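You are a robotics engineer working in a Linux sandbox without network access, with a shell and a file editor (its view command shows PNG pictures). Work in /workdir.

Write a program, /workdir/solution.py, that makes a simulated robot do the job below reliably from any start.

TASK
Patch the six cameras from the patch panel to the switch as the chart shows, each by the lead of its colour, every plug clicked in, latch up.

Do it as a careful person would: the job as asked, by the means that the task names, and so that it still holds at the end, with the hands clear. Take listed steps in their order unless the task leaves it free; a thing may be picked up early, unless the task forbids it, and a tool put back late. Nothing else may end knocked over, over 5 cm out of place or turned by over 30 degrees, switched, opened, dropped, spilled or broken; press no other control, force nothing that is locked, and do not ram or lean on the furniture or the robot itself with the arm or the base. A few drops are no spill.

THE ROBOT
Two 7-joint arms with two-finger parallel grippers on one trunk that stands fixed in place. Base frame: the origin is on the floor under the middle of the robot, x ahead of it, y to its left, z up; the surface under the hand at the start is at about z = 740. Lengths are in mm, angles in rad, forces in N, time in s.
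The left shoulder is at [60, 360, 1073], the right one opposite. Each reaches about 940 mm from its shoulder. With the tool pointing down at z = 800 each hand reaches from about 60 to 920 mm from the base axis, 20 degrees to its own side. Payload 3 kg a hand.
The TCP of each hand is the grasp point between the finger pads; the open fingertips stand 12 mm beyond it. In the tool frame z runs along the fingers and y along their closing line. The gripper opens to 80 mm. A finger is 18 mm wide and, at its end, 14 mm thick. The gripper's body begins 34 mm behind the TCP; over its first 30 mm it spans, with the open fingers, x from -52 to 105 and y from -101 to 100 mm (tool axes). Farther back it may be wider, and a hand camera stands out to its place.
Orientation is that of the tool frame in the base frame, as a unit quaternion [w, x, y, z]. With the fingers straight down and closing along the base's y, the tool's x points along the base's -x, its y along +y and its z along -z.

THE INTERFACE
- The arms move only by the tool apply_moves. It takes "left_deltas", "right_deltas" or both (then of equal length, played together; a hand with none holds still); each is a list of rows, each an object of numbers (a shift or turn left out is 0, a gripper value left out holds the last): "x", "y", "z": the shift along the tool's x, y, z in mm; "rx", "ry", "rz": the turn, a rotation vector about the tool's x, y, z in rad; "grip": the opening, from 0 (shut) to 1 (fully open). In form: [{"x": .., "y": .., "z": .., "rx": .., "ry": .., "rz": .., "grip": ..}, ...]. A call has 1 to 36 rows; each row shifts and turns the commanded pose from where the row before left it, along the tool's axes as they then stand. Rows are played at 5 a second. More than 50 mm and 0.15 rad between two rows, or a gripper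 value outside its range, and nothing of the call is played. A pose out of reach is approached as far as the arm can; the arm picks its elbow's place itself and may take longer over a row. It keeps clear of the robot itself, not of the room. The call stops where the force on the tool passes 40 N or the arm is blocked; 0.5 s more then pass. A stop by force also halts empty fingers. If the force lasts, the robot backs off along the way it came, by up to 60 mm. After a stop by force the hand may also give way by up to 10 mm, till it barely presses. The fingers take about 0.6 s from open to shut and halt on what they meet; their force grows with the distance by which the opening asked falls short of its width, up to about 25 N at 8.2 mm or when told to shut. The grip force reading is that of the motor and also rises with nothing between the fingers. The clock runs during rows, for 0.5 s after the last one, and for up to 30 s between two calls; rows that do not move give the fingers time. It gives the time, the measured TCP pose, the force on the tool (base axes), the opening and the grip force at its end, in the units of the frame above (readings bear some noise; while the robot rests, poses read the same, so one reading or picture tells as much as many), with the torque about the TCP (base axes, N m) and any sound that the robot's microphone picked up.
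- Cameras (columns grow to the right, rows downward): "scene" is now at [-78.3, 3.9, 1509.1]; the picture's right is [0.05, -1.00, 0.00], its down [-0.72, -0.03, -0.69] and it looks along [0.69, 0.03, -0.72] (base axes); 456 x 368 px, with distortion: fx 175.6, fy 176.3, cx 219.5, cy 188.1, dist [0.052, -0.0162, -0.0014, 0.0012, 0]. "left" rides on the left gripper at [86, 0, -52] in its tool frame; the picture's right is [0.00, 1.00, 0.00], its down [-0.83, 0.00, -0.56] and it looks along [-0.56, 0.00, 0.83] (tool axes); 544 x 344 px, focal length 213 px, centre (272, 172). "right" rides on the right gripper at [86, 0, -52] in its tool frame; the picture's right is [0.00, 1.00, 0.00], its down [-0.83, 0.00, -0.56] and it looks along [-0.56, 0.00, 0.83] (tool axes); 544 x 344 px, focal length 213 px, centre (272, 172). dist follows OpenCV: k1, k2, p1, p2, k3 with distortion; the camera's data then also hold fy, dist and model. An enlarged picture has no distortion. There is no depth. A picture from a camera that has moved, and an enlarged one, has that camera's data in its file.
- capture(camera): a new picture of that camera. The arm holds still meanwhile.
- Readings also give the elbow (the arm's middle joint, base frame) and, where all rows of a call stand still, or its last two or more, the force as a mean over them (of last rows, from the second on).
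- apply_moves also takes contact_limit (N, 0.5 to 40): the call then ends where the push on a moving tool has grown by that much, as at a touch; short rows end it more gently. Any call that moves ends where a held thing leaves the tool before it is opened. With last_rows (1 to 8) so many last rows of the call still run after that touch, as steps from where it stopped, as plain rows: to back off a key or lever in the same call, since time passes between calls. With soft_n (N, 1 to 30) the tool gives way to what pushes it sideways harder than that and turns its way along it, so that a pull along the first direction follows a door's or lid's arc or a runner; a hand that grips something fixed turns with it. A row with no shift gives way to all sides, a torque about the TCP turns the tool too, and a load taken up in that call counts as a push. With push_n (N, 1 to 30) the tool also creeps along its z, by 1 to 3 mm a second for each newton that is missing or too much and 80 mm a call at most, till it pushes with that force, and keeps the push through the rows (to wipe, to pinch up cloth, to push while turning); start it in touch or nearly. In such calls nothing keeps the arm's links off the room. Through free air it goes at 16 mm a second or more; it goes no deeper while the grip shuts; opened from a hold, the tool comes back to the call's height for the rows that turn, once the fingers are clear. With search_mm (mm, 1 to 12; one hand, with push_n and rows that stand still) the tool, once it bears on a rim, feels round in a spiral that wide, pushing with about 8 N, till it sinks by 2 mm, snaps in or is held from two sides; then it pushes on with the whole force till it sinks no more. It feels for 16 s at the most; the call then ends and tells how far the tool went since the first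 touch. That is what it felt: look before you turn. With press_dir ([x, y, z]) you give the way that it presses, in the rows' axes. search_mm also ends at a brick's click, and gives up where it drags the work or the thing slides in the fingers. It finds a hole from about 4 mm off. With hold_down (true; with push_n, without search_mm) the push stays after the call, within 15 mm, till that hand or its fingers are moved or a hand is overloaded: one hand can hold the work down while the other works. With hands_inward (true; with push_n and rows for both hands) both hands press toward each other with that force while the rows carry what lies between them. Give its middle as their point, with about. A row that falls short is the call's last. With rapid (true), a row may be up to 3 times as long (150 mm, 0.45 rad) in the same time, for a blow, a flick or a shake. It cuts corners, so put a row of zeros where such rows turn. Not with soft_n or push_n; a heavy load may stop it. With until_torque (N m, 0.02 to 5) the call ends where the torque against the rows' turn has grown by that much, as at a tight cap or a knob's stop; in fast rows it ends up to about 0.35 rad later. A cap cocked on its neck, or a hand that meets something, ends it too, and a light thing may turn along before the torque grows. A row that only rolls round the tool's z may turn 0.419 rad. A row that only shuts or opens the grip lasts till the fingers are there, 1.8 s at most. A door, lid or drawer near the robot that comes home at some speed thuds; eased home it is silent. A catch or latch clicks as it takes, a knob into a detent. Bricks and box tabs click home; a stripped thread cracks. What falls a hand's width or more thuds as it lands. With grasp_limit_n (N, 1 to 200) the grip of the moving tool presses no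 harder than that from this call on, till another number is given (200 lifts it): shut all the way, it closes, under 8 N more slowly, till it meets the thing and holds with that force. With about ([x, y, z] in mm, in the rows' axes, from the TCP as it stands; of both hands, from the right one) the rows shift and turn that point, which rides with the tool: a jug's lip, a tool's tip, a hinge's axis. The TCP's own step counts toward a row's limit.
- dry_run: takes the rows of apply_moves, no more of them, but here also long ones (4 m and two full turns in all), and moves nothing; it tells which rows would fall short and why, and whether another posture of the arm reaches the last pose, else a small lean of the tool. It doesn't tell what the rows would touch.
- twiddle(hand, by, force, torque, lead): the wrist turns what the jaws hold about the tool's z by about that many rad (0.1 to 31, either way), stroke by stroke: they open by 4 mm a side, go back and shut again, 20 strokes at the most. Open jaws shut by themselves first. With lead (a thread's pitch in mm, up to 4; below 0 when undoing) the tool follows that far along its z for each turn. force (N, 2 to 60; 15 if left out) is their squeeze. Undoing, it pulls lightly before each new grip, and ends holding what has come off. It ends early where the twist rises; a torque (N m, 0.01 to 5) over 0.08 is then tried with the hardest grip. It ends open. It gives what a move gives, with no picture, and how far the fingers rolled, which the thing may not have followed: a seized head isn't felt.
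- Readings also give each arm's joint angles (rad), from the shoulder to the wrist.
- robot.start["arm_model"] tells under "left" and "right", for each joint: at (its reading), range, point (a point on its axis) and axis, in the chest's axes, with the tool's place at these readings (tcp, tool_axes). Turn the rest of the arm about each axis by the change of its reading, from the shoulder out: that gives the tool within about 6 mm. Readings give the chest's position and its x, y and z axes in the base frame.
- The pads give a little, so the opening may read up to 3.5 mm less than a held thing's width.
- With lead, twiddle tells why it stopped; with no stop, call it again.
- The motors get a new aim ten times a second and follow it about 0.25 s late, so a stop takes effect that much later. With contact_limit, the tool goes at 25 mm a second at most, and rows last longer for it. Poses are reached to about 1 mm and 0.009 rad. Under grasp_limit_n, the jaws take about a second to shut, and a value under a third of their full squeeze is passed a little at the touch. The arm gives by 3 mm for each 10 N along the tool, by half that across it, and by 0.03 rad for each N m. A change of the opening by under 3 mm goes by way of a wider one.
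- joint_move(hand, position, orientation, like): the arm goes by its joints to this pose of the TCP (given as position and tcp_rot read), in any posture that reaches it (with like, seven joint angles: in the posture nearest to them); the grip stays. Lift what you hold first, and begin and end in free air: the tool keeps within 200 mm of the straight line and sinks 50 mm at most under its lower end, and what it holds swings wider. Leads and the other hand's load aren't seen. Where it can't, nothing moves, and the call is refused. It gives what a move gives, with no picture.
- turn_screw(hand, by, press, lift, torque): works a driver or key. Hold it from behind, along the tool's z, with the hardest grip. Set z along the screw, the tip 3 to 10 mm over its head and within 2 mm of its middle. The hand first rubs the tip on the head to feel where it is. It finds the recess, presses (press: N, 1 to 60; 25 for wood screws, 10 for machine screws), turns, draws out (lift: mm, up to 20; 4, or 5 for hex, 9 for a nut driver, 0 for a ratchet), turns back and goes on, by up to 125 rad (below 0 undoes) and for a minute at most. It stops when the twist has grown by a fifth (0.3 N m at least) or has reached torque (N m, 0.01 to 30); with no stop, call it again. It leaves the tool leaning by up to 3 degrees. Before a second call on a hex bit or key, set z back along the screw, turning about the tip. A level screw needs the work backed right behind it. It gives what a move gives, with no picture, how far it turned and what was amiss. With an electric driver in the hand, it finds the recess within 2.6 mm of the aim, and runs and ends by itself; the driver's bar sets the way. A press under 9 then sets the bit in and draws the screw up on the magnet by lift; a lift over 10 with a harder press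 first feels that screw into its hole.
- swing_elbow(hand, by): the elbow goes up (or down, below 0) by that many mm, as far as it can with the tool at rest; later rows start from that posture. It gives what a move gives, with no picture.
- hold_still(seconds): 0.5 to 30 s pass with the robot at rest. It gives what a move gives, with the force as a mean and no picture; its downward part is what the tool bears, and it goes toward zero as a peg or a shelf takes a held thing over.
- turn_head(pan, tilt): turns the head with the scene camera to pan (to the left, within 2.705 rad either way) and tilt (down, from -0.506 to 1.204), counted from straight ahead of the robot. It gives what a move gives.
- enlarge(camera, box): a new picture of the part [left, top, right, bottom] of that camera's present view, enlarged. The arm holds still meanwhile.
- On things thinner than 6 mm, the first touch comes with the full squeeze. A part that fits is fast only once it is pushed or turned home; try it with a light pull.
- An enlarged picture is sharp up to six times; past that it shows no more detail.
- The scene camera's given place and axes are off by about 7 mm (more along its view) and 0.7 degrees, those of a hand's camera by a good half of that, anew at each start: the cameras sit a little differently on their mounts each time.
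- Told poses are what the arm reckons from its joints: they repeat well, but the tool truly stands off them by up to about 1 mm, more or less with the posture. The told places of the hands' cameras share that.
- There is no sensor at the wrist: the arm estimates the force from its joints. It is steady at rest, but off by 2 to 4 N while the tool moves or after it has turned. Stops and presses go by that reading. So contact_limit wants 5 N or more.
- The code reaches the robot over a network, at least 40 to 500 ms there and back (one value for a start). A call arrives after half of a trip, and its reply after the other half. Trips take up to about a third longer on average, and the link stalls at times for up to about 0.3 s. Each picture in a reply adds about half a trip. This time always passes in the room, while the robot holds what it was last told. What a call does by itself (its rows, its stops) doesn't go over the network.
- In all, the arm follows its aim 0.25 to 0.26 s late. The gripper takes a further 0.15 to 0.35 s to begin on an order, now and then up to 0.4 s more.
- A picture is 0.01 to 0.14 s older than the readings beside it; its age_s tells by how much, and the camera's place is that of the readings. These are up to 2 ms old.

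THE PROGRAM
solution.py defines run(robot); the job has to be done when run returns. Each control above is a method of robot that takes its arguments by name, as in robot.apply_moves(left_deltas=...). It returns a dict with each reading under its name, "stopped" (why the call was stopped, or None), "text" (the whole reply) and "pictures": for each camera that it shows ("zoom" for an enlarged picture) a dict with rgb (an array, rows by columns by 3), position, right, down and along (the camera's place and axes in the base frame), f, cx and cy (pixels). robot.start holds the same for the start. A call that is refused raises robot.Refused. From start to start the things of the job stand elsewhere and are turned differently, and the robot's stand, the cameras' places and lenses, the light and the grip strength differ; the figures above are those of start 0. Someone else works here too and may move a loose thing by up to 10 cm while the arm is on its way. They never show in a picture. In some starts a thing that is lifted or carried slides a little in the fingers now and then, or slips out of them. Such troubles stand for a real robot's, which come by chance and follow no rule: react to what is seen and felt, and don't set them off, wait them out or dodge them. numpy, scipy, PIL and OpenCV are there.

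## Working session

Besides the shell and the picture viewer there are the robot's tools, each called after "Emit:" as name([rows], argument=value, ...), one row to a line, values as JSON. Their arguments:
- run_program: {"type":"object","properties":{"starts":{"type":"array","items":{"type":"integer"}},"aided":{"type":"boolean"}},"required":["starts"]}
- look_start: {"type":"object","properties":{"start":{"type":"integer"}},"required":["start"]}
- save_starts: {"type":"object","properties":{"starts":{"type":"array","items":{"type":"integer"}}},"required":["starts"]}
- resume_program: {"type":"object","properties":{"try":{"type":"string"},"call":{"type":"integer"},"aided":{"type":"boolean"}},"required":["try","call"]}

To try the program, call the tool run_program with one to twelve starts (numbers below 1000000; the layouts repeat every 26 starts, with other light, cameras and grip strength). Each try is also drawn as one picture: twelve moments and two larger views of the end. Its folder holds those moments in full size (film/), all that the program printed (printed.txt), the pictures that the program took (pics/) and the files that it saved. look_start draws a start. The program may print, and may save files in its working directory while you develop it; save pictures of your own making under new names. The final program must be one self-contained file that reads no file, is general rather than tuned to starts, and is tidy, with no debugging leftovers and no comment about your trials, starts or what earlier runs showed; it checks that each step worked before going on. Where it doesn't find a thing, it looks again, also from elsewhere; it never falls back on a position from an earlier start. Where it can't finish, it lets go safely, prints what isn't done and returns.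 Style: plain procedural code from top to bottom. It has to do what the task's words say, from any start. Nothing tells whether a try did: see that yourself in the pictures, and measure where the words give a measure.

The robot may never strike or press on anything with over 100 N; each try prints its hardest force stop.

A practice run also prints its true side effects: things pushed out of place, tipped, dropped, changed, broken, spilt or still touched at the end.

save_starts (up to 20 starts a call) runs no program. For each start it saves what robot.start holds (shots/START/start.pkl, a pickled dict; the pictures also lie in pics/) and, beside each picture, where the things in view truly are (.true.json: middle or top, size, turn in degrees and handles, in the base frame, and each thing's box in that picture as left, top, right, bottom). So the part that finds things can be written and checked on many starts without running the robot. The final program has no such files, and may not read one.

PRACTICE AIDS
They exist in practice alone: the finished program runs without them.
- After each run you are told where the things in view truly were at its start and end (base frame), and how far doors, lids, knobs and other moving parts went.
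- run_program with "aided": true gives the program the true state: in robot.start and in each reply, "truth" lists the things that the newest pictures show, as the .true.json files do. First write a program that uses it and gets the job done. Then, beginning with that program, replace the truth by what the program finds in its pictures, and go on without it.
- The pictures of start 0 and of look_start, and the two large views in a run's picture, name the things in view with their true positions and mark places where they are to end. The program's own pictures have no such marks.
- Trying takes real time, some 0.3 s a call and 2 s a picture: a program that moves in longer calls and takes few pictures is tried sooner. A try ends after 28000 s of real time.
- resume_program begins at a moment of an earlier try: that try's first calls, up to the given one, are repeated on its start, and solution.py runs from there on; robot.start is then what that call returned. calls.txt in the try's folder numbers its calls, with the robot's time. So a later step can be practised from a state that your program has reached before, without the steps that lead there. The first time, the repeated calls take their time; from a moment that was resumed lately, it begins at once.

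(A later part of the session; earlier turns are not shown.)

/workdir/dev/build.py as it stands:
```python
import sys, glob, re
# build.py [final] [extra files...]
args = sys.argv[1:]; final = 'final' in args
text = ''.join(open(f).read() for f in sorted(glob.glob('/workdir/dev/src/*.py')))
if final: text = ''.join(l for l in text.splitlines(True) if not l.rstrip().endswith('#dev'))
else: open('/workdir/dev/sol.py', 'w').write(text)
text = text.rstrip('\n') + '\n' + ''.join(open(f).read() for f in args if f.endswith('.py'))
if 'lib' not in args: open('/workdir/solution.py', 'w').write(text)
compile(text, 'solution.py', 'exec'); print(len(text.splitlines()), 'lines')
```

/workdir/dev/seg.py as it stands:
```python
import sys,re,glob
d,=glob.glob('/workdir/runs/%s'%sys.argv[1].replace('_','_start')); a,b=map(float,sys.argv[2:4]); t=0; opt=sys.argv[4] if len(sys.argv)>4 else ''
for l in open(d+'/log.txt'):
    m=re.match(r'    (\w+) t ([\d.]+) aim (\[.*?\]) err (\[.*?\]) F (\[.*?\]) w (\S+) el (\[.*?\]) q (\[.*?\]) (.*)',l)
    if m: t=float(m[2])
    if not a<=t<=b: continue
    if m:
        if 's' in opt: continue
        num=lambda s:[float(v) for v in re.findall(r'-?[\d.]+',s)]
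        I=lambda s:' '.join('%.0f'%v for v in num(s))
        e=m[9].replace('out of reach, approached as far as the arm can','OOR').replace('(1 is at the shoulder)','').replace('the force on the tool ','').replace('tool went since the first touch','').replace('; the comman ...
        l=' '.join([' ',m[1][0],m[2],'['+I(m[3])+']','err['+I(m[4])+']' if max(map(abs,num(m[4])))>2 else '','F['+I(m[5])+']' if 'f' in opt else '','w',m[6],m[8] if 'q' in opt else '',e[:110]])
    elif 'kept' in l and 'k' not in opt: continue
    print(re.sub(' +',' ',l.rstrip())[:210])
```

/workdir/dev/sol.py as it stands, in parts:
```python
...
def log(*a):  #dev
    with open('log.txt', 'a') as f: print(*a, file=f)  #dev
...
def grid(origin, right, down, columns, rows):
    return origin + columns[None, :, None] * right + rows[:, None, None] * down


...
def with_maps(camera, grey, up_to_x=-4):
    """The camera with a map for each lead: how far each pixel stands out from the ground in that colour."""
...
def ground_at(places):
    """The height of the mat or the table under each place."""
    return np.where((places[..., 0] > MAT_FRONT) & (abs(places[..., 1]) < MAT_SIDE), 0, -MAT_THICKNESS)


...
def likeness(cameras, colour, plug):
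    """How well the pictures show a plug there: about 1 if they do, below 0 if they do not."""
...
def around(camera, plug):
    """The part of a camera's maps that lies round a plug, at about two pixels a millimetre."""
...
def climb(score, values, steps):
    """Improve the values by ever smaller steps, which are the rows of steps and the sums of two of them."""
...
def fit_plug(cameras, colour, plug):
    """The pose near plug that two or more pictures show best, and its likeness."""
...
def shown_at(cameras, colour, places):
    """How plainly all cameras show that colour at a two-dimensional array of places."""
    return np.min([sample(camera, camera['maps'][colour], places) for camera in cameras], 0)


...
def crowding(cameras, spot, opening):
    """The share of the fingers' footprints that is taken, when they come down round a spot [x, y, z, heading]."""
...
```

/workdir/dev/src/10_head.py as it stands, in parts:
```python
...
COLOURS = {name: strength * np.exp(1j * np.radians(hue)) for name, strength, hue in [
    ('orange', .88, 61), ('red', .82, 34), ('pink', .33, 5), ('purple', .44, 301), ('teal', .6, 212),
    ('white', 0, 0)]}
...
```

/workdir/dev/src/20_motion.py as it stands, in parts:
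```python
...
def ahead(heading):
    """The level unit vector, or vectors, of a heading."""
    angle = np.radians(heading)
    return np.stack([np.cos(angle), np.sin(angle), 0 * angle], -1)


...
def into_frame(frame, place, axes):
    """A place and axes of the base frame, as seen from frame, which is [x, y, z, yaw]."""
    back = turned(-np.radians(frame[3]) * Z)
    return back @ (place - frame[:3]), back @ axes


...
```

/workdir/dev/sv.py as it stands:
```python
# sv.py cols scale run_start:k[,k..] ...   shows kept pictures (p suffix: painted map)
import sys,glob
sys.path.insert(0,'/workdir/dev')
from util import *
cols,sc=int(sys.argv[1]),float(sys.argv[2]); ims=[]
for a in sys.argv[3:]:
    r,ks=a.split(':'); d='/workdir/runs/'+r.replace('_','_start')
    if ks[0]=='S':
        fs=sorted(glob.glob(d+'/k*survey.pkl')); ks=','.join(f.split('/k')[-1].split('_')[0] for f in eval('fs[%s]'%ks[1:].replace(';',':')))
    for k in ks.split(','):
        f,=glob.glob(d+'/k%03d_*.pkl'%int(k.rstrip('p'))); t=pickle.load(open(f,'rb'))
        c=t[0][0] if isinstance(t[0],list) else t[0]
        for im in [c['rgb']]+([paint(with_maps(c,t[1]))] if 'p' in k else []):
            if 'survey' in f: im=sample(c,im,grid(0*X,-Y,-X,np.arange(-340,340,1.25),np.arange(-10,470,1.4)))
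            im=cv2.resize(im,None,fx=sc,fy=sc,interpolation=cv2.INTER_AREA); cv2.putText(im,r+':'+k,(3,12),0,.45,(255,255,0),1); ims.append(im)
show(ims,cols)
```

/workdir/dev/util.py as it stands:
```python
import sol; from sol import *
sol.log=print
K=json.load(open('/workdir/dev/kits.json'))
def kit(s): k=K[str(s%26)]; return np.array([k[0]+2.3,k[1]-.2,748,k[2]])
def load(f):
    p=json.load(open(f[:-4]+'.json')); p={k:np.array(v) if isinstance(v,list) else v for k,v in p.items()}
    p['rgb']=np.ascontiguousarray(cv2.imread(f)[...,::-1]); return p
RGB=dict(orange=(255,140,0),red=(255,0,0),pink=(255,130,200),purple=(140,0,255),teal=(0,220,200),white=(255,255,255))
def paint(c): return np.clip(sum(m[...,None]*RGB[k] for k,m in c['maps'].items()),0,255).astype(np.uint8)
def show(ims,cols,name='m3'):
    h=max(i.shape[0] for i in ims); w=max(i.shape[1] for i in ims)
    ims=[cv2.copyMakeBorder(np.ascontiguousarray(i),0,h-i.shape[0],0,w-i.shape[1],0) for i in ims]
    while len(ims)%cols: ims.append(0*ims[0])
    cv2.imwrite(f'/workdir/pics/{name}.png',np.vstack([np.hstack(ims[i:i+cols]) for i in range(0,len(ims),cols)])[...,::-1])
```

View /workdir/pics/m3.png

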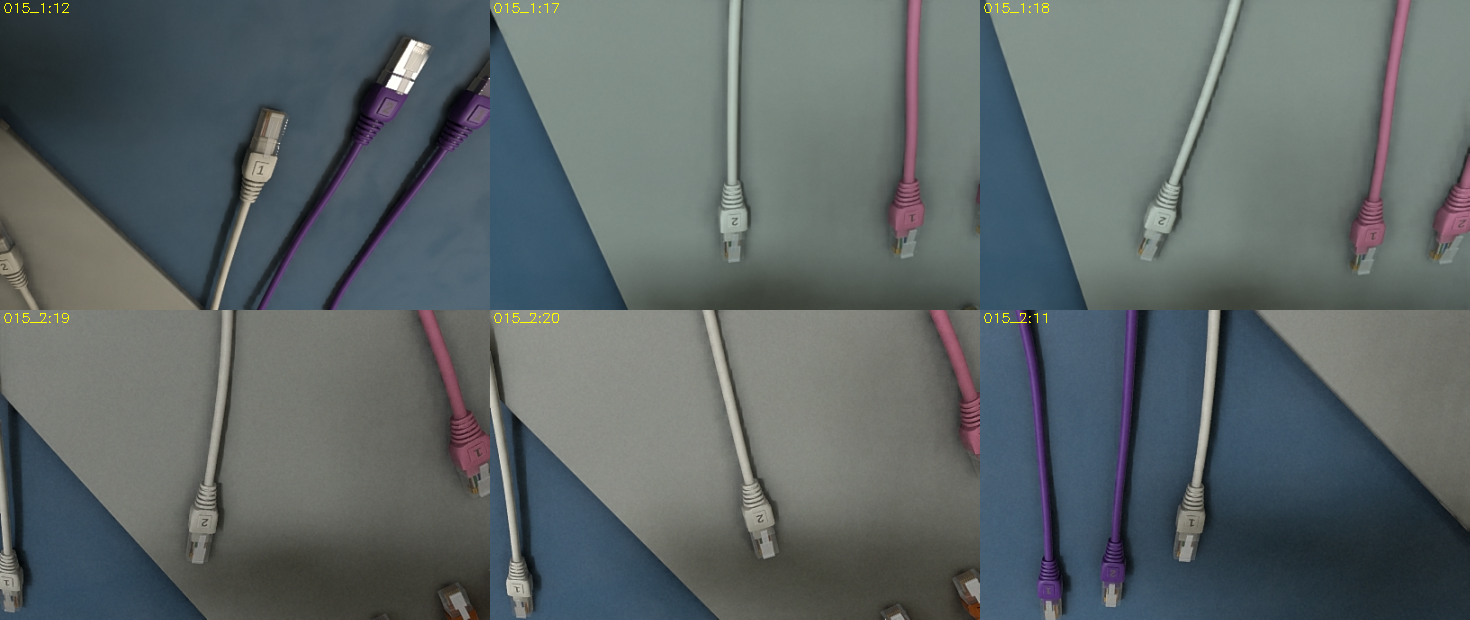

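```bash
cd /workdir; python3 - <<'E'
import re,glob
for d in sorted(glob.glob('runs/014*')):
    k=None;n=0
    for l in open(d+'/log.txt'):
        if 'kept' in l: k=l.split()[1]
        m=re.match(r'  inspected (\w+) \[(.*?)\] fit (\S+)(.*)',l)
        if m:
            v=list(map(float,m[2].split())); n+=1
            if abs(v[5])>20 and m[1]!='white': print(d[5:],k,[round(a) for a in v],m[3],m[4].split('TRUE')[-1][:70])
    print(d,n)
E
```

```text
014_start0 k053_inspect_pink [-225, 57, 8, -148, -1, 97] 0.51  err [-2.   0.9 -0.3] dyaw -175.2 tilt 2 h 16
014_start0 k056_inspect_pink [-162, 41, 6, -119, -2, 160] 0.43  err [-1.9 -0.4 -1.6] dyaw 121.0 tilt -3 h 16
014_start0 k059_inspect_pink [-20, 81, 33, -190, -3, -108] 0.49  err [14.4  1.2 -5.2] dyaw 169.8 tilt 0 h 10
014_start0 k062_inspect_pink [-16, 81, 38, -144, 0, -94] 0.59  err [ 8.7 -4.8 -0.1] dyaw -144.7 tilt 0 h 10
014_start0 k065_inspect_pink [-161, 33, 8, -113, -3, 92] 0.49  err [-0.3  1.8  0.6] dyaw 90.4 tilt -2 h 15
014_start0 k068_inspect_pink [-20, 80, 36, -190, -4, -96] 0.46  err [13.7  2.1 -2.6] dyaw 169.8 tilt 0 h 10
014_start0 k071_inspect_pink [-23, 80, 40, -191, 3, 107] 0.47  err [17.1  2.7  1.9] dyaw 169.1 tilt 0 h 10
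014_start0 k074_inspect_pink [-16, 81, 38, -146, 0, -94] 0.59  err [ 8.7 -4.4 -0.1] dyaw -146.2 tilt 0 h 10
014_start0 k090_inspect_orange [-22, -23, 38, 168, 1, -91] 0.41  err [14.7  2.  -0.6] dyaw 168.1 tilt 0 h 10
014_start0 k093_inspect_orange [-24, -23, 39, 190, 2, -106] 0.46  err [16.8 -2.   0.6] dyaw -170.4 tilt 0 h 10
014_start0 k096_inspect_orange [-24, -24, 38, 189, 4, -106] 0.44  err [17.  -1.6 -0. ] dyaw -171.1 tilt 0 h 10
014_start0 k099_inspect_orange [-23, -24, 39, 190, 2, -106] 0.45  err [16.1 -1.5  1. ] dyaw -170.4 tilt 0 h 10
014_start0 k102_inspect_orange [-25, -23, 39, 190, 0, -106] 0.46  err [17.2 -2.   0.5] dyaw -170.4 tilt 0 h 10
014_start0 k105_inspect_orange [-24, -24, 38, 190, 4, -107] 0.44  err [16.3 -1.6 -0.4] dyaw -170.4 tilt 0 h 10
014_start0 k108_inspect_orange [-24, -24, 39, 190, 1, -107] 0.45  err [17.1 -1.8  0.5] dyaw -170.4 tilt 0 h 10
014_start0 k201_inspect_teal [-22, -163, 40, 189, -2, -100] 0.48  guess [ -22.5 -171.5  170. ] 
014_start0 k204_inspect_teal [-21, -163, 41, 190, -1, -99] 0.47  guess [ -25.5 -171.5  170. ] 
014_start0 k207_inspect_teal [-4, -172, 5, 169, -11, 77] 0.01  guess [ -25.5 -171.5  170. ] 
runs/014_start0 59
014_start1 k012_inspect_purple [-255, 56, 22, -66, 0, -180] 0.00  err [-24.5 -52.2  16.5] dyaw 24.3 tilt 0 h 10
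014_start1 k015_inspect_pink [-92, 72, 8, -66, 0, -180] 0.00  err [-12.1  12.8   3. ] dyaw 24.3 tilt 0 h 10
014_start1 k016_inspect_pink [-74, 68, 11, -86, 0, -180] 0.00  err [-14.5 -17.6   6. ] dyaw 4.3 tilt 0 h 10
014_start1 k024_inspect_red [-258, -64, 15, 96, 0, -180] 0.00  err [ 23.7 -26.2  16. ] dyaw -57.7 tilt -7 h 16
014_start1 k030_inspect_red [-46, 31, 11, 176, 0, -180] 0.00  err [ 42.6 -23.7 -27. ] dyaw 176.3 tilt 0 h 10
014_start1 k036_inspect_red [-100, -34, 20, 84, 6, -92] 0.07  err [-43.6  86.6 -18.4] dyaw 84.4 tilt 0 h 10
014_start1 k042_inspect_red [-54, -138, 4, -48, -8, -98] 0.08  err [  78.9 -128.1  -35. ] dyaw -47.8 tilt 0 h 10
014_start1 k048_inspect_red [-49, -145, 4, -51, -8, 97] 0.06  err [  93.8 -125.3  -35.3] dyaw -50.6 tilt 0 h 10
014_start1 k054_inspect_red [-99, -70, 14, 112, 7, -100] 0.10  err [-31.4 111.6 -23.9] dyaw 112.3 tilt 0 h 10
014_start1 k060_inspect_red [-108, -178, 11, -60, 0, -180] 0.00  err [169.7 105.4  12. ] dyaw 146.3 tilt -7 h 16
014_start1 k066_inspect_red [-116, -168, 4, 149, 2, 100] -0.03  err [-180.3  -14.6    4.2] dyaw -4.3 tilt -7 h 16
014_start1 k075_inspect_pink [-74, 68, 11, -86, 0, -180] 0.00  err [-14.  -17.2   6. ] dyaw 4.3 tilt 0 h 10
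014_start1 k081_inspect_pink [-142, 125, 20, 92, 0, -180] 0.00  err [78.1 42.2 15. ] dyaw -177.7 tilt 0 h 10
014_start1 k087_inspect_pink [-70, 106, 11, 74, 0, -180] 0.00  err [51.3 28.5  6. ] dyaw 164.3 tilt 0 h 10
014_start1 k093_inspect_pink [-91, 70, 8, -56, 0, -180] 0.00  err [-7.3 15.7  3. ] dyaw 34.3 tilt 0 h 10
014_start1 k099_inspect_pink [-105, 68, 11, -92, 0, -100] 0.00  err [-11.6  -7.9   6. ] dyaw -1.7 tilt 0 h 10
014_start1 k105_inspect_pink [-163, 128, 35, -122, 0, -180] 0.00  err [-25.7 -95.6  30. ] dyaw -31.7 tilt 0 h 10
014_start1 k132_inspect_orange [-23, -26, 38, 194, 0, -163] 0.38  err [17.  -1.  -0.8] dyaw -165.9 tilt 0 h 10
014_start1 k135_inspect_orange [-426, -122, 9, 78, 0, -30] 0.00  err [16.1 61.2 12.3] dyaw -79.2 tilt -4 h 12
014_start1 k138_inspect_orange [-22, -26, 38, 194, 0, -166] 0.38  err [16.5 -1.2 -0.3] dyaw -165.9 tilt 0 h 10
014_start1 k141_inspect_orange [-431, -155, -1, 78, 0, 48] 0.00  err [-17.9  58.4   2.2] dyaw -79.2 tilt -4 h 12
014_start1 k144_inspect_orange [-22, -26, 37, 193, 0, -166] 0.39  err [16.  -0.9 -1.8] dyaw -166.6 tilt 0 h 10
014_start1 k173_inspect_purple [-249, 50, 18, -69, 0, -180] 0.00  err [-13.3 -50.9  13.5] dyaw 19.3 tilt 0 h 10
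014_start1 k179_inspect_purple [-349, 220, -4, 25, -8, 80] 0.13  err [108.1  -0.3  -1.6] dyaw -178.5 tilt 0 h 10
014_start1 k185_inspect_purple [-340, 226, -4, 28, 1, 80] 0.12  err [119.2  -4.8  -0.7] dyaw -175.7 tilt 0 h 10
014_start1 k197_inspect_purple [-253, 56, 22, -66, 0, -180] 0.00  err [-23.  -51.   16.5] dyaw 22.3 tilt 0 h 10
014_start1 k203_inspect_purple [-350, 220, -2, 25, -6, 80] 0.12  err [107.3  -0.3   0.3] dyaw -178.4 tilt 0 h 10
014_start1 k209_inspect_purple [-347, 222, -4, 26, -6, 80] 0.14  err [110.5  -1.4  -1.5] dyaw -177.7 tilt 0 h 10
014_start1 k215_inspect_purple [-349, 221, -4, 26, -6, 80] 0.13  err [109.   -1.4  -1.1] dyaw -177.7 tilt 0 h 10
014_start1 k227_inspect_purple [-253, 50, 20, -66, 0, -180] 0.00  err [-18.1 -53.   15. ] dyaw 22.3 tilt 0 h 10
014_start1 k243_inspect_teal [-418, -142, -3, 67, 8, 170] 0.50  guess [-419.8 -133.   150. ] 
014_start1 k246_inspect_teal [-418, -144, -4, 76, 6, 170] 0.52  guess [-418.3 -134.5  150. ] 
014_start1 k249_inspect_teal [-418, -144, -4, 70, 7, 167] 0.50  guess [-419.8 -133.   150. ] 
014_start1 k252_inspect_teal [-419, -144, -4, 76, 6, 170] 0.52  guess [-419.8 -133.   150. ] 
014_start1 k255_inspect_teal [-418, -144, -4, 78, 6, 170] 0.52  guess [-419.8 -133.   150. ] 
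014_start1 k258_inspect_teal [-419, -144, -4, 76, 6, 170] 0.52  guess [-419.8 -133.   150. ] 
014_start1 k261_inspect_teal [-418, -143, -3, 78, 6, 170] 0.52  guess [-421.3 -133.   150. ] 
runs/014_start1 60
runs/014_start13 41
runs/014_start130 40
014_start2 k169_inspect_purple [-44, 148, 17, 14, 10, -86] 0.20  err [ 14.3  -8.8 -28.6] dyaw 6.6 tilt -5 h 14
014_start2 k175_inspect_purple [-42, 168, 6, 6, 13, -100] 0.19  err [ 19.4  12.5 -39.7] dyaw -1.4 tilt -5 h 14
014_start2 k211_inspect_teal [-271, -27, 21, 57, 2, -80] 0.18  guess [-267.1  -15.1   60. ] 
014_start2 k215_inspect_teal [-159, 86, 4, 42, 4, 100] 0.08  guess [-155.7   84.6   40. ] 
runs/014_start2 65
014_start3 k005_inspect_teal [-255, -59, 23, 66, 0, -180] 0.00  guess [-195.8  -54.6   90. ] 
014_start3 k006_inspect_orange [-168, -98, 17, 78, 0, -180] 0.00  err [-43.1 -10.3  12.2] dyaw -11.8 tilt 0 h 10
014_start3 k007_inspect_orange [-124, -80, 11, 66, 0, -180] 0.00  err [-22.4 -14.1   6.2] dyaw -23.8 tilt 0 h 10
014_start3 k008_inspect_red [-90, -71, 8, 56, 0, -180] 0.00  err [ -8.9 -18.    3.2] dyaw -33.8 tilt 0 h 10
014_start3 k009_inspect_red [-74, -66, 11, 86, 0, -180] 0.00  err [-13.1  15.9   6.2] dyaw -3.8 tilt 0 h 10
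014_start3 k020_inspect_red [-75, -66, 11, 96, 0, -180] 0.00  err [-9.8 20.   6.2] dyaw 6.2 tilt 0 h 10
014_start3 k026_inspect_red [-124, -118, 14, -80, 0, -180] 0.00  err [ 65.3 -36.4   9.2] dyaw -169.8 tilt -1 h 10
014_start3 k032_inspect_red [-62, -105, 8, -74, 0, -180] 0.00  err [ 54.3 -19.8   3.2] dyaw -163.8 tilt 0 h 10
014_start3 k038_inspect_red [-92, -72, 8, 66, 0, -180] 0.00  err [-13.7 -14.8   3.2] dyaw -23.8 tilt -1 h 10
014_start3 k055_inspect_pink [-22, 80, 39, -194, 8, 110] 0.44  err [15.1  1.8  1.5] dyaw 165.9 tilt 0 h 10
014_start3 k141_inspect_purple [-22, 164, 36, -190, -4, 78] 0.41  err [16.3  1.  -2.3] dyaw 170.4 tilt 0 h 10
014_start3 k149_inspect_purple [-21, 164, 39, -169, 6, -104] 0.41  err [14.6 -2.5  1.4] dyaw -168.9 tilt 0 h 10
014_start3 k152_inspect_purple [-5, 158, 5, -170, 16, -100] 0.03  err [ -0.6   6.2 -32.5] dyaw -169.6 tilt 0 h 10
runs/014_start3 41
014_start5 k043_inspect_pink [-187, 92, 4, -136, 2, -80] 0.31  err [-0.6 -1.4 -0.2] dyaw -3.1 tilt 0 h 10
014_start5 k054_inspect_pink [-77, 233, 4, 71, 4, -100] 0.00  err [179.5 -54.9  -0.1] dyaw -158.9 tilt 0 h 10
014_start5 k060_inspect_pink [-227, 110, 4, 60, -5, -74] 0.32  err [18.4 -2.8 -0.2] dyaw -168.6 tilt 0 h 10
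014_start5 k070_inspect_pink [-273, 134, 4, 45, 7, -89] 0.26  err [67.4 -7.2  8. ] dyaw -169.9 tilt -5 h 14
014_start5 k073_inspect_pink [-278, 129, 3, 208, 5, 26] 0.25  err [-52.5 -16.5   6.7] dyaw -12.1 tilt -5 h 14
014_start5 k076_inspect_pink [-214, 173, 5, 34, 7, -69] 0.20  err [138.3  10.9   9.2] dyaw 173.7 tilt -5 h 14
014_start5 k079_inspect_pink [-276, 133, -1, -150, 0, 117] 0.25  err [-56.4 -16.9   3.1] dyaw -10.6 tilt -5 h 14
014_start5 k082_inspect_pink [-214, 168, 5, 31, -11, -165] 0.12  err [134.6  14.8   7.8] dyaw 170.3 tilt -5 h 14
014_start5 k090_inspect_orange [-135, -12, 41, 32, -1, -47] 1.10  err [-36.8  -8.6 -40.4] dyaw 20.9 tilt 3 h 12
014_start5 k093_inspect_orange [-168, -177, 5, 178, 8, -80] 0.17  err [-201.    28.5    8.2] dyaw 10.9 tilt -4 h 13
014_start5 k102_inspect_orange [-405, -43, 3, 153, -4, -180] 0.59  err [1.6 0.4 5.8] dyaw -0.6 tilt -6 h 15
014_start5 k105_inspect_orange [-404, -43, 0, 154, -1, 177] 0.58  err [1.3 0.4 3. ] dyaw 0.2 tilt -6 h 15
014_start5 k163_inspect_purple [-322, 146, 23, 44, -22, -95] 0.37  err [68.8 -2.8 25.8] dyaw -174.6 tilt -1 h 10
014_start5 k166_inspect_purple [-267, 180, -4, -142, 1, -163] 0.17  err [-125.7    2.9    0.1] dyaw -0.8 tilt -1 h 10
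014_start5 k172_inspect_purple [-267, 180, -4, -143, 3, -163] 0.18  err [-126.1    1.2   -0.1] dyaw -1.6 tilt -1 h 10
014_start5 k179_inspect_purple [-267, 180, -3, -142, 0, -163] 0.18  err [-126.4    2.9    0.4] dyaw -0.9 tilt -1 h 10
014_start5 k186_inspect_purple [-266, 180, -4, -143, 4, -163] 0.17  err [-126.5    1.4   -0.1] dyaw -1.6 tilt -1 h 10
014_start5 k193_inspect_purple [-268, 180, -3, -143, 3, -163] 0.18  err [-125.3    0.8    0.6] dyaw -1.6 tilt -1 h 10
014_start5 k201_inspect_teal [-2, 16, 29, 24, -20, -164] -0.02  guess [-62.4 -20.9  10. ] 
014_start5 k204_inspect_teal [-312, 78, 14, 48, 0, -180] 0.00  guess [-279.2   19.6  110. ] 
014_start5 k207_inspect_teal [-276, -185, 0, 178, -4, -83] 0.16  guess [-289.8 -186.   180. ] 
014_start5 k210_inspect_teal [-270, -183, 0, -2, 4, -85] 0.17  guess [-268.6 -180.     0. ] 
014_start5 k213_inspect_teal [-378, -169, -4, 3, 1, -92] 0.22  guess [-326.1 -170.9    0. ] 
014_start5 k216_inspect_teal [-324, -179, -3, 178, 0, -92] 0.16  guess [-340.9 -178.3  180. ] 
014_start5 k222_inspect_teal [-322, -181, -4, -14, 1, 80] 0.14  guess [-320.  -181.5  -20. ] 
014_start5 k228_inspect_teal [-273, -182, -2, -2, 3, -83] 0.19  guess [-245.  -182.3    0. ] 
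014_start5 k231_inspect_teal [-278, 0, 30, -68, 8, 111] 0.13  guess [-262.6  -25.8  -70. ] 
runs/014_start5 67
014_start9 k009_inspect_red [-59, -51, 4, 70, -13, 43] 0.20  err [ 3.   4.3 -2.5] dyaw -19.6 tilt 0 h 10
014_start9 k020_inspect_red [-57, -53, 4, 93, 0, 54] 0.46  err [ 1.9  2.3 -1.7] dyaw 2.8 tilt 0 h 10
014_start9 k091_inspect_orange [-127, -56, 4, 95, 4, 23] 0.69  err [-0.4  3.2 -1.5] dyaw 5.1 tilt 0 h 10
014_start9 k094_inspect_orange [-127, -56, 5, 95, 4, 23] 0.70  err [-0.5  3.2 -1.1] dyaw 5.0 tilt 0 h 10
014_start9 k100_inspect_orange [-127, -56, 4, 94, 4, 23] 0.69  err [-0.6  2.7 -1.8] dyaw 4.3 tilt 0 h 10
014_start9 k106_inspect_orange [-127, -55, 4, 90, 0, 23] 0.69  err [ 0.2  2.5 -1.7] dyaw 0.6 tilt 0 h 10
014_start9 k109_inspect_orange [-127, -56, 4, 95, 4, 26] 0.68  err [-0.8  3.3 -1.4] dyaw 5.1 tilt 0 h 10
014_start9 k115_inspect_orange [-127, -56, 4, 93, 3, 23] 0.70  err [-0.2  2.8 -1.5] dyaw 3.5 tilt 0 h 10
014_start9 k118_inspect_orange [-128, -57, 5, 94, 4, 26] 0.68  err [-1.4  3.9 -0.3] dyaw 4.3 tilt 0 h 10
014_start9 k229_inspect_teal [-202, -280, 5, -92, -6, 123] 0.11  guess [-196.9 -280.7  -90. ] 
runs/014_start9 72
```

```bash
cd /workdir/dev; python3 sv.py 3 0.9 014_5:102,43,163 014_9:20,91 014_0:53
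```

```text
(no output)
```

View /workdir/pics/m3.png

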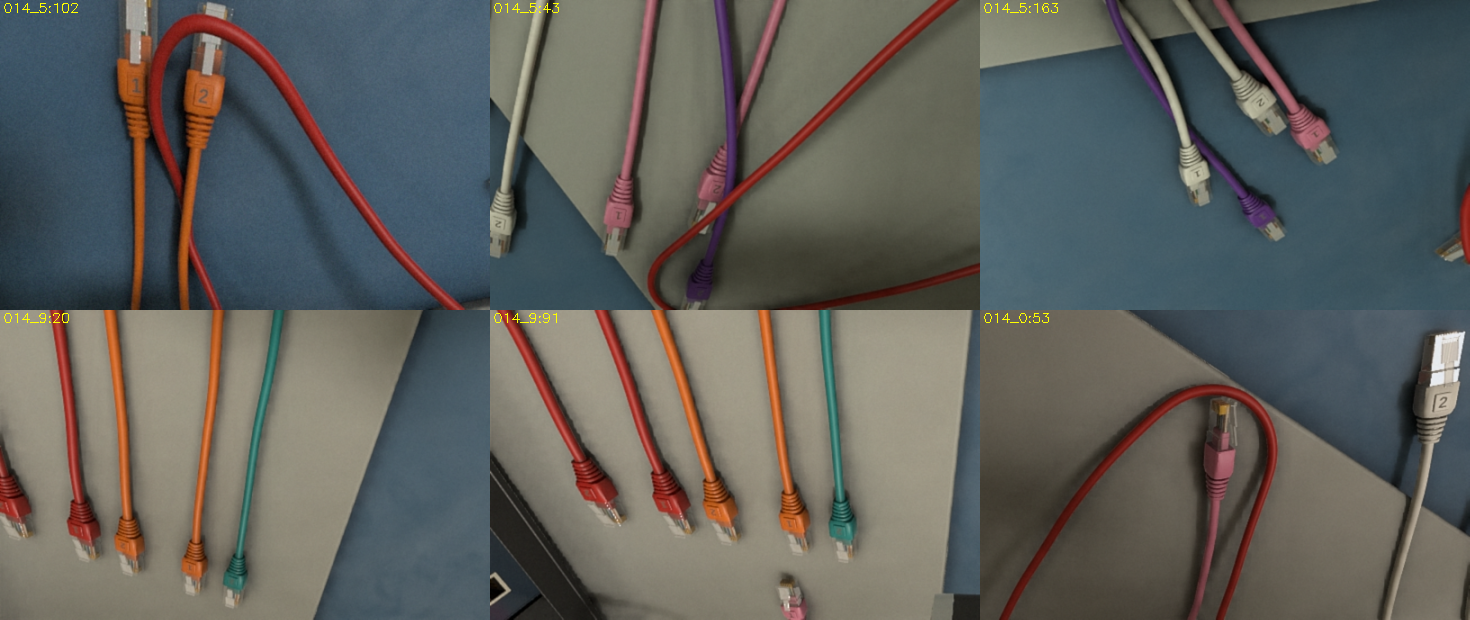

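```bash
cd /workdir; ls runs/014_start130 | grep -v '^k' ; grep -n 'thud\|left the tool' runs/01[45]*/log.txt | sed 's/ err .*q \[[^]]*\]//' | cut -c1-260; grep -c unwound runs/015*/log.txt; grep -c REFUSED runs/015*/log.txt; cat runs/014_start130/printed.txt | tail -5
```

```text
calls.txt
film
film.png
log.txt
pics
printed.txt
solution.py
runs/014_start0/log.txt:1113:    left t 2143.9 aim [-230.  400.  250.    0.   -0.] ['heard: thud']
runs/014_start130/log.txt:669:    right t 1165.1 aim [-40.9 -80.  100.  180.   -8. ] ['stopped in row 14 (right hand): the held thing left the tool; the commanded pose is now the measured one']
runs/014_start130/log.txt:672:    right t 1168.0 aim [-269.6   94.8  114.9   99.7   -8.1] ['heard: thud']
runs/014_start2/log.txt:190:    right t 368.1 aim [-250.    0.  300.   90.  -22.] ['heard: thud', 'stopped in row 6 (right hand): the held thing left the tool; the commanded pose is now the measured one']
runs/014_start5/log.txt:191:    left t 304.8 aim [-230.  400.  250.   -0.    0.] ['heard: thud']
runs/014_start5/log.txt:580:    right t 828.2 aim [-250.     0.   299.9   90.   -22. ] ['right hand out of reach, approached as far as the arm can: row 6 (row 6: the arm would meet the other arm; short by 16.0 mm and 0.122 rad)', 'heard: thud']
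runs/015_start1/log.txt:0
runs/015_start2/log.txt:0
runs/015_start9/log.txt:0
runs/015_start1/log.txt:0
runs/015_start2/log.txt:0
runs/015_start9/log.txt:0
```

```bash
cd /workdir/dev; python3 seg.py 014_130 1150 1215 k | head -50
```

```text
 r 1150.5 [-361 178 125 50 0] w 15.5
 r 1152.9 [-414 224 125 50 0] w 15.5
 kept k113_inspect_purple
 inspected purple [-394.3 189.9 -3.4 -123.8 -3.9 0. ] fit 0.65 guess [-397.2 189.5 -130. ] TRUE err [-1.3 0.7 -0.3] dyaw 0.2 tilt 0 h 10
 crowding 0.00
 r 1156.5 [-394 191 100 56 -8] w 21.4
 r 1159.3 [-394 191 6 56 -8] w 21.4
 r 1160.8 [-394 191 6 56 -8] w 12.5
 kept k114_held
 r 1165.1 [-41 -80 100 180 -8] err[-226 173 0 -80 -0] w 0.0 ['stopped in row 14 (right hand): the held thing left the tool| is now the measured one']
 FAILED to plug in; width 0.0
 r 1166.5 [-267 93 100 100 -8] err[-2 2 0 0 0] w 15.8
 r 1168.0 [-270 95 115 100 -8] w 15.8 ['heard: thud']
PATCH purple [9] t 1168.0
 kept k115_state
 r 1171.9 [-230 -400 250 0 0] w 15.8
 l 1175.7 [-250 0 300 -90 -22] w 15.5
 kept k116_survey
 seen purple 0.70 [-277 103 -100] 0.45 [ -24 170 -170] 0.41 [-259 227 90] 0.40 [-135 238 120] 0.40 [ -56 174 -180]
 l 1180.8 [-230 400 250 0 0] w 15.5
 hold ('right', 0, 8) jack 9
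 r 1185.9 [-310 124 125 -100 -0] w 15.8
 r 1188.1 [-241 112 125 -100 0] w 15.8
 kept k117_inspect_purple
 inspected purple [-279. 103.3 5.2 -102.2 2. -2.9] fit 0.84 guess [-277.7 103.3 -100. ] TRUE err [-1.2 -1.5 0.7] dyaw -1.3 tilt 2 h 11
 crowding 0.19
 cable 12 [ 0 1 3 4 6 36 41 45 50 55 60] [-272.5 134.7 3.8 -99.2]
 r 1195.9 [-272 135 100 81 -0] w 14.2
 r 1198.7 [-272 135 13 81 -0] w 14.2
 r 1200.1 [-272 135 13 81 0] w 3.6
 r 1204.0 [-310 141 6 81 -0] w 3.6
 r 1205.5 [-310 141 6 81 -0] w 13.9
 r 1207.8 [-310 141 115 81 -0] w 13.9
PATCH purple [9] t 1207.8
 kept k118_state
 r 1211.4 [-230 -400 250 0 -0] w 13.9
```

```bash
cd /workdir/dev; cat > t17.py <<'E'
from util import *
import glob,sys,collections
from multiprocessing import Pool
def crowd2(cameras, colour, spot, opening):
    across = np.arange(-opening / 2 - 14, opening / 2 + 15)
    footprint = grid(spot[:3], ahead(spot[3] + 90), ahead(spot[3]), across, np.arange(-10., 11))
    column = np.vstack([footprint + height * Z for height in range(-2, 40, 3)])
    under = abs(across) > opening / 2 - 2
    shown = np.max([shown_at(cameras, name, column) * (under | (name not in (colour, 'white'))) for name in COLOURS], 0)
    return np.mean((shown.reshape(-1, *footprint.shape[:2]).max(0) > .6) | (ground_at(footprint) > spot[2] - 1))
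def one(f):
    col=f.split('_')[-1][:-4]
    cams,grey,fr,truth,guess=pickle.load(open(f,'rb'))
    if np.linalg.norm(cams[0]['eye']-cams[1]['eye'])<60: return
    true=None
    for t in truth:
        if col+' patch plug' not in t['name']: continue
        p=into_frame(fr,np.array(t['centre']),np.eye(3))[0]; h=t['yaw']+90-fr[3]; p=p-3.5*ahead(h)
        if np.linalg.norm(p[:2]-guess[:2])<14 and p[2]<30: true=np.r_[p,h,t['tilt']-90]
    if true is None: return
    cams=[with_maps(c,grey) for c in cams]
    plug,fit=fit_plug(cams,col,guess)
    near=[around(c,plug) for c in cams]; to_eye=np.mean([c['eye'] for c in cams],0)-plug[:3]; steps=np.diag([2.,2,0,6,8,24]); steps[2,:3]=3*to_eye/to_eye[2]
    fs=[climb(lambda p:likeness(near,col,p),np.r_[plug[:5],r],steps[:4])[0] for r in (0,90,-90,180)]
    return col,f[14:],np.array(fs[1:])-fs[0],fit,crowding(cams,plug,22),crowd2(cams,col,plug,22)
cv2.setNumThreads(1)
fs=sum([sorted(glob.glob('/workdir/runs/%s/k*inspect_*.pkl'%a)) for a in sys.argv[1:]],[])
R=[r for r in Pool(2).map(one,fs) if r]
print(len(R))
for r in R:
    if r[2].max()>.02 or r[5]>.012: print(r[1],(100*r[2]).astype(int),'%.2f  %.3f %.3f'%r[3:])
E
python3 build.py lib; time python3 t17.py '015*' 014_start0 014_start13 014_start5
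```

```text
997 lines
126
015_start1/k005_inspect_purple.pkl [-21 -19  -8] 0.66  0.109 0.068
015_start1/k007_inspect_white.pkl [-8 -6  0] 0.52  0.107 0.067
015_start2/k005_inspect_purple.pkl [-22 -21  -9] 0.66  0.107 0.067
015_start2/k007_inspect_white.pkl [-11 -10   0] 0.60  0.109 0.068
015_start2/k022_inspect_purple.pkl [-20 -24  -8] 0.68  0.070 0.044
015_start2/k023_inspect_purple.pkl [-21 -23  -8] 0.68  0.188 0.119
015_start9/k007_inspect_orange.pkl [-15 -13 -14] 0.74  0.110 0.069
014_start0/k007_inspect_orange.pkl [-16 -12 -14] 0.76  0.109 0.068
014_start0/k012_inspect_purple.pkl [-16 -15 -14] 0.77  0.112 0.070
014_start0/k014_inspect_white.pkl [-11 -11   0] 0.61  0.112 0.070
014_start0/k024_inspect_red.pkl [-25 -23  -9] 0.78  0.320 0.202
014_start0/k033_inspect_red.pkl [ -9 -10  -9] 0.72  0.079 0.077
014_start0/k036_inspect_red.pkl [-13 -13 -15] 0.73  0.199 0.134
014_start0/k045_inspect_pink.pkl [-15 -12 -12] 0.73  0.387 0.296
014_start0/k053_inspect_pink.pkl [14  8  3] 0.52  0.122 0.077
014_start0/k056_inspect_pink.pkl [23 10  3] 0.58  0.000 0.001
014_start0/k065_inspect_pink.pkl [28 20  7] 0.54  0.019 0.012
014_start0/k082_inspect_orange.pkl [-24 -27 -11] 0.82  0.208 0.131
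014_start0/k171_inspect_purple.pkl [-14 -15 -12] 0.73  0.296 0.187
014_start0/k174_inspect_purple.pkl [-14 -14 -11] 0.73  0.265 0.167
014_start0/k182_inspect_purple.pkl [-22 -22  -7] 0.71  0.065 0.043
014_start13/k007_inspect_orange.pkl [-15 -12 -15] 0.76  0.110 0.069
014_start13/k012_inspect_purple.pkl [-15 -16 -14] 0.76  0.104 0.065
014_start13/k014_inspect_white.pkl [-11 -10   0] 0.58  0.107 0.067
014_start13/k024_inspect_red.pkl [-26 -25 -10] 0.78  0.311 0.195
014_start13/k032_inspect_pink.pkl [-12 -16 -14] 0.47  0.080 0.144
014_start13/k035_inspect_pink.pkl [-16 -18 -13] 0.64  0.173 0.122
014_start13/k038_inspect_pink.pkl [-20 -19 -16] 0.82  0.067 0.042
014_start13/k043_inspect_pink.pkl [-9 -8 -6] 0.56  0.213 0.162
014_start13/k056_inspect_orange.pkl [-12 -12 -13] 0.53  0.793 0.741
014_start13/k059_inspect_orange.pkl [-12 -12 -14] 0.53  0.479 0.471
014_start13/k062_inspect_orange.pkl [-9 -7 -9] 0.61  0.958 0.974
014_start13/k070_inspect_orange.pkl [-27 -28 -10] 0.86  0.146 0.100
014_start13/k129_inspect_white.pkl [-13 -12   0] 0.65  0.121 0.076
014_start13/k138_inspect_purple.pkl [-15 -16 -11] 0.77  0.021 0.017
014_start5/k007_inspect_orange.pkl [-15 -14 -13] 0.77  0.116 0.073
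014_start5/k012_inspect_purple.pkl [ -7  -6 -11] 0.66  0.107 0.067
014_start5/k014_inspect_white.pkl [-1  0  0] 0.46  0.089 0.056
014_start5/k024_inspect_red.pkl [-1  0 -7] 0.55  0.327 0.288
014_start5/k032_inspect_red.pkl [-25 -25 -11] 0.80  0.394 0.248
014_start5/k043_inspect_pink.pkl [  3   5 -13] 0.34  0.101 0.202
014_start5/k048_inspect_pink.pkl [-5 -3 -9] 0.27  0.000 0.184
014_start5/k065_inspect_pink.pkl [-5 -3 -9] 0.28  0.000 0.190
014_start5/k096_inspect_orange.pkl [-17 -18 -12] 0.77  0.268 0.200
real	0m49.791s
user	1m29.793s
sys	0m0.767s
```

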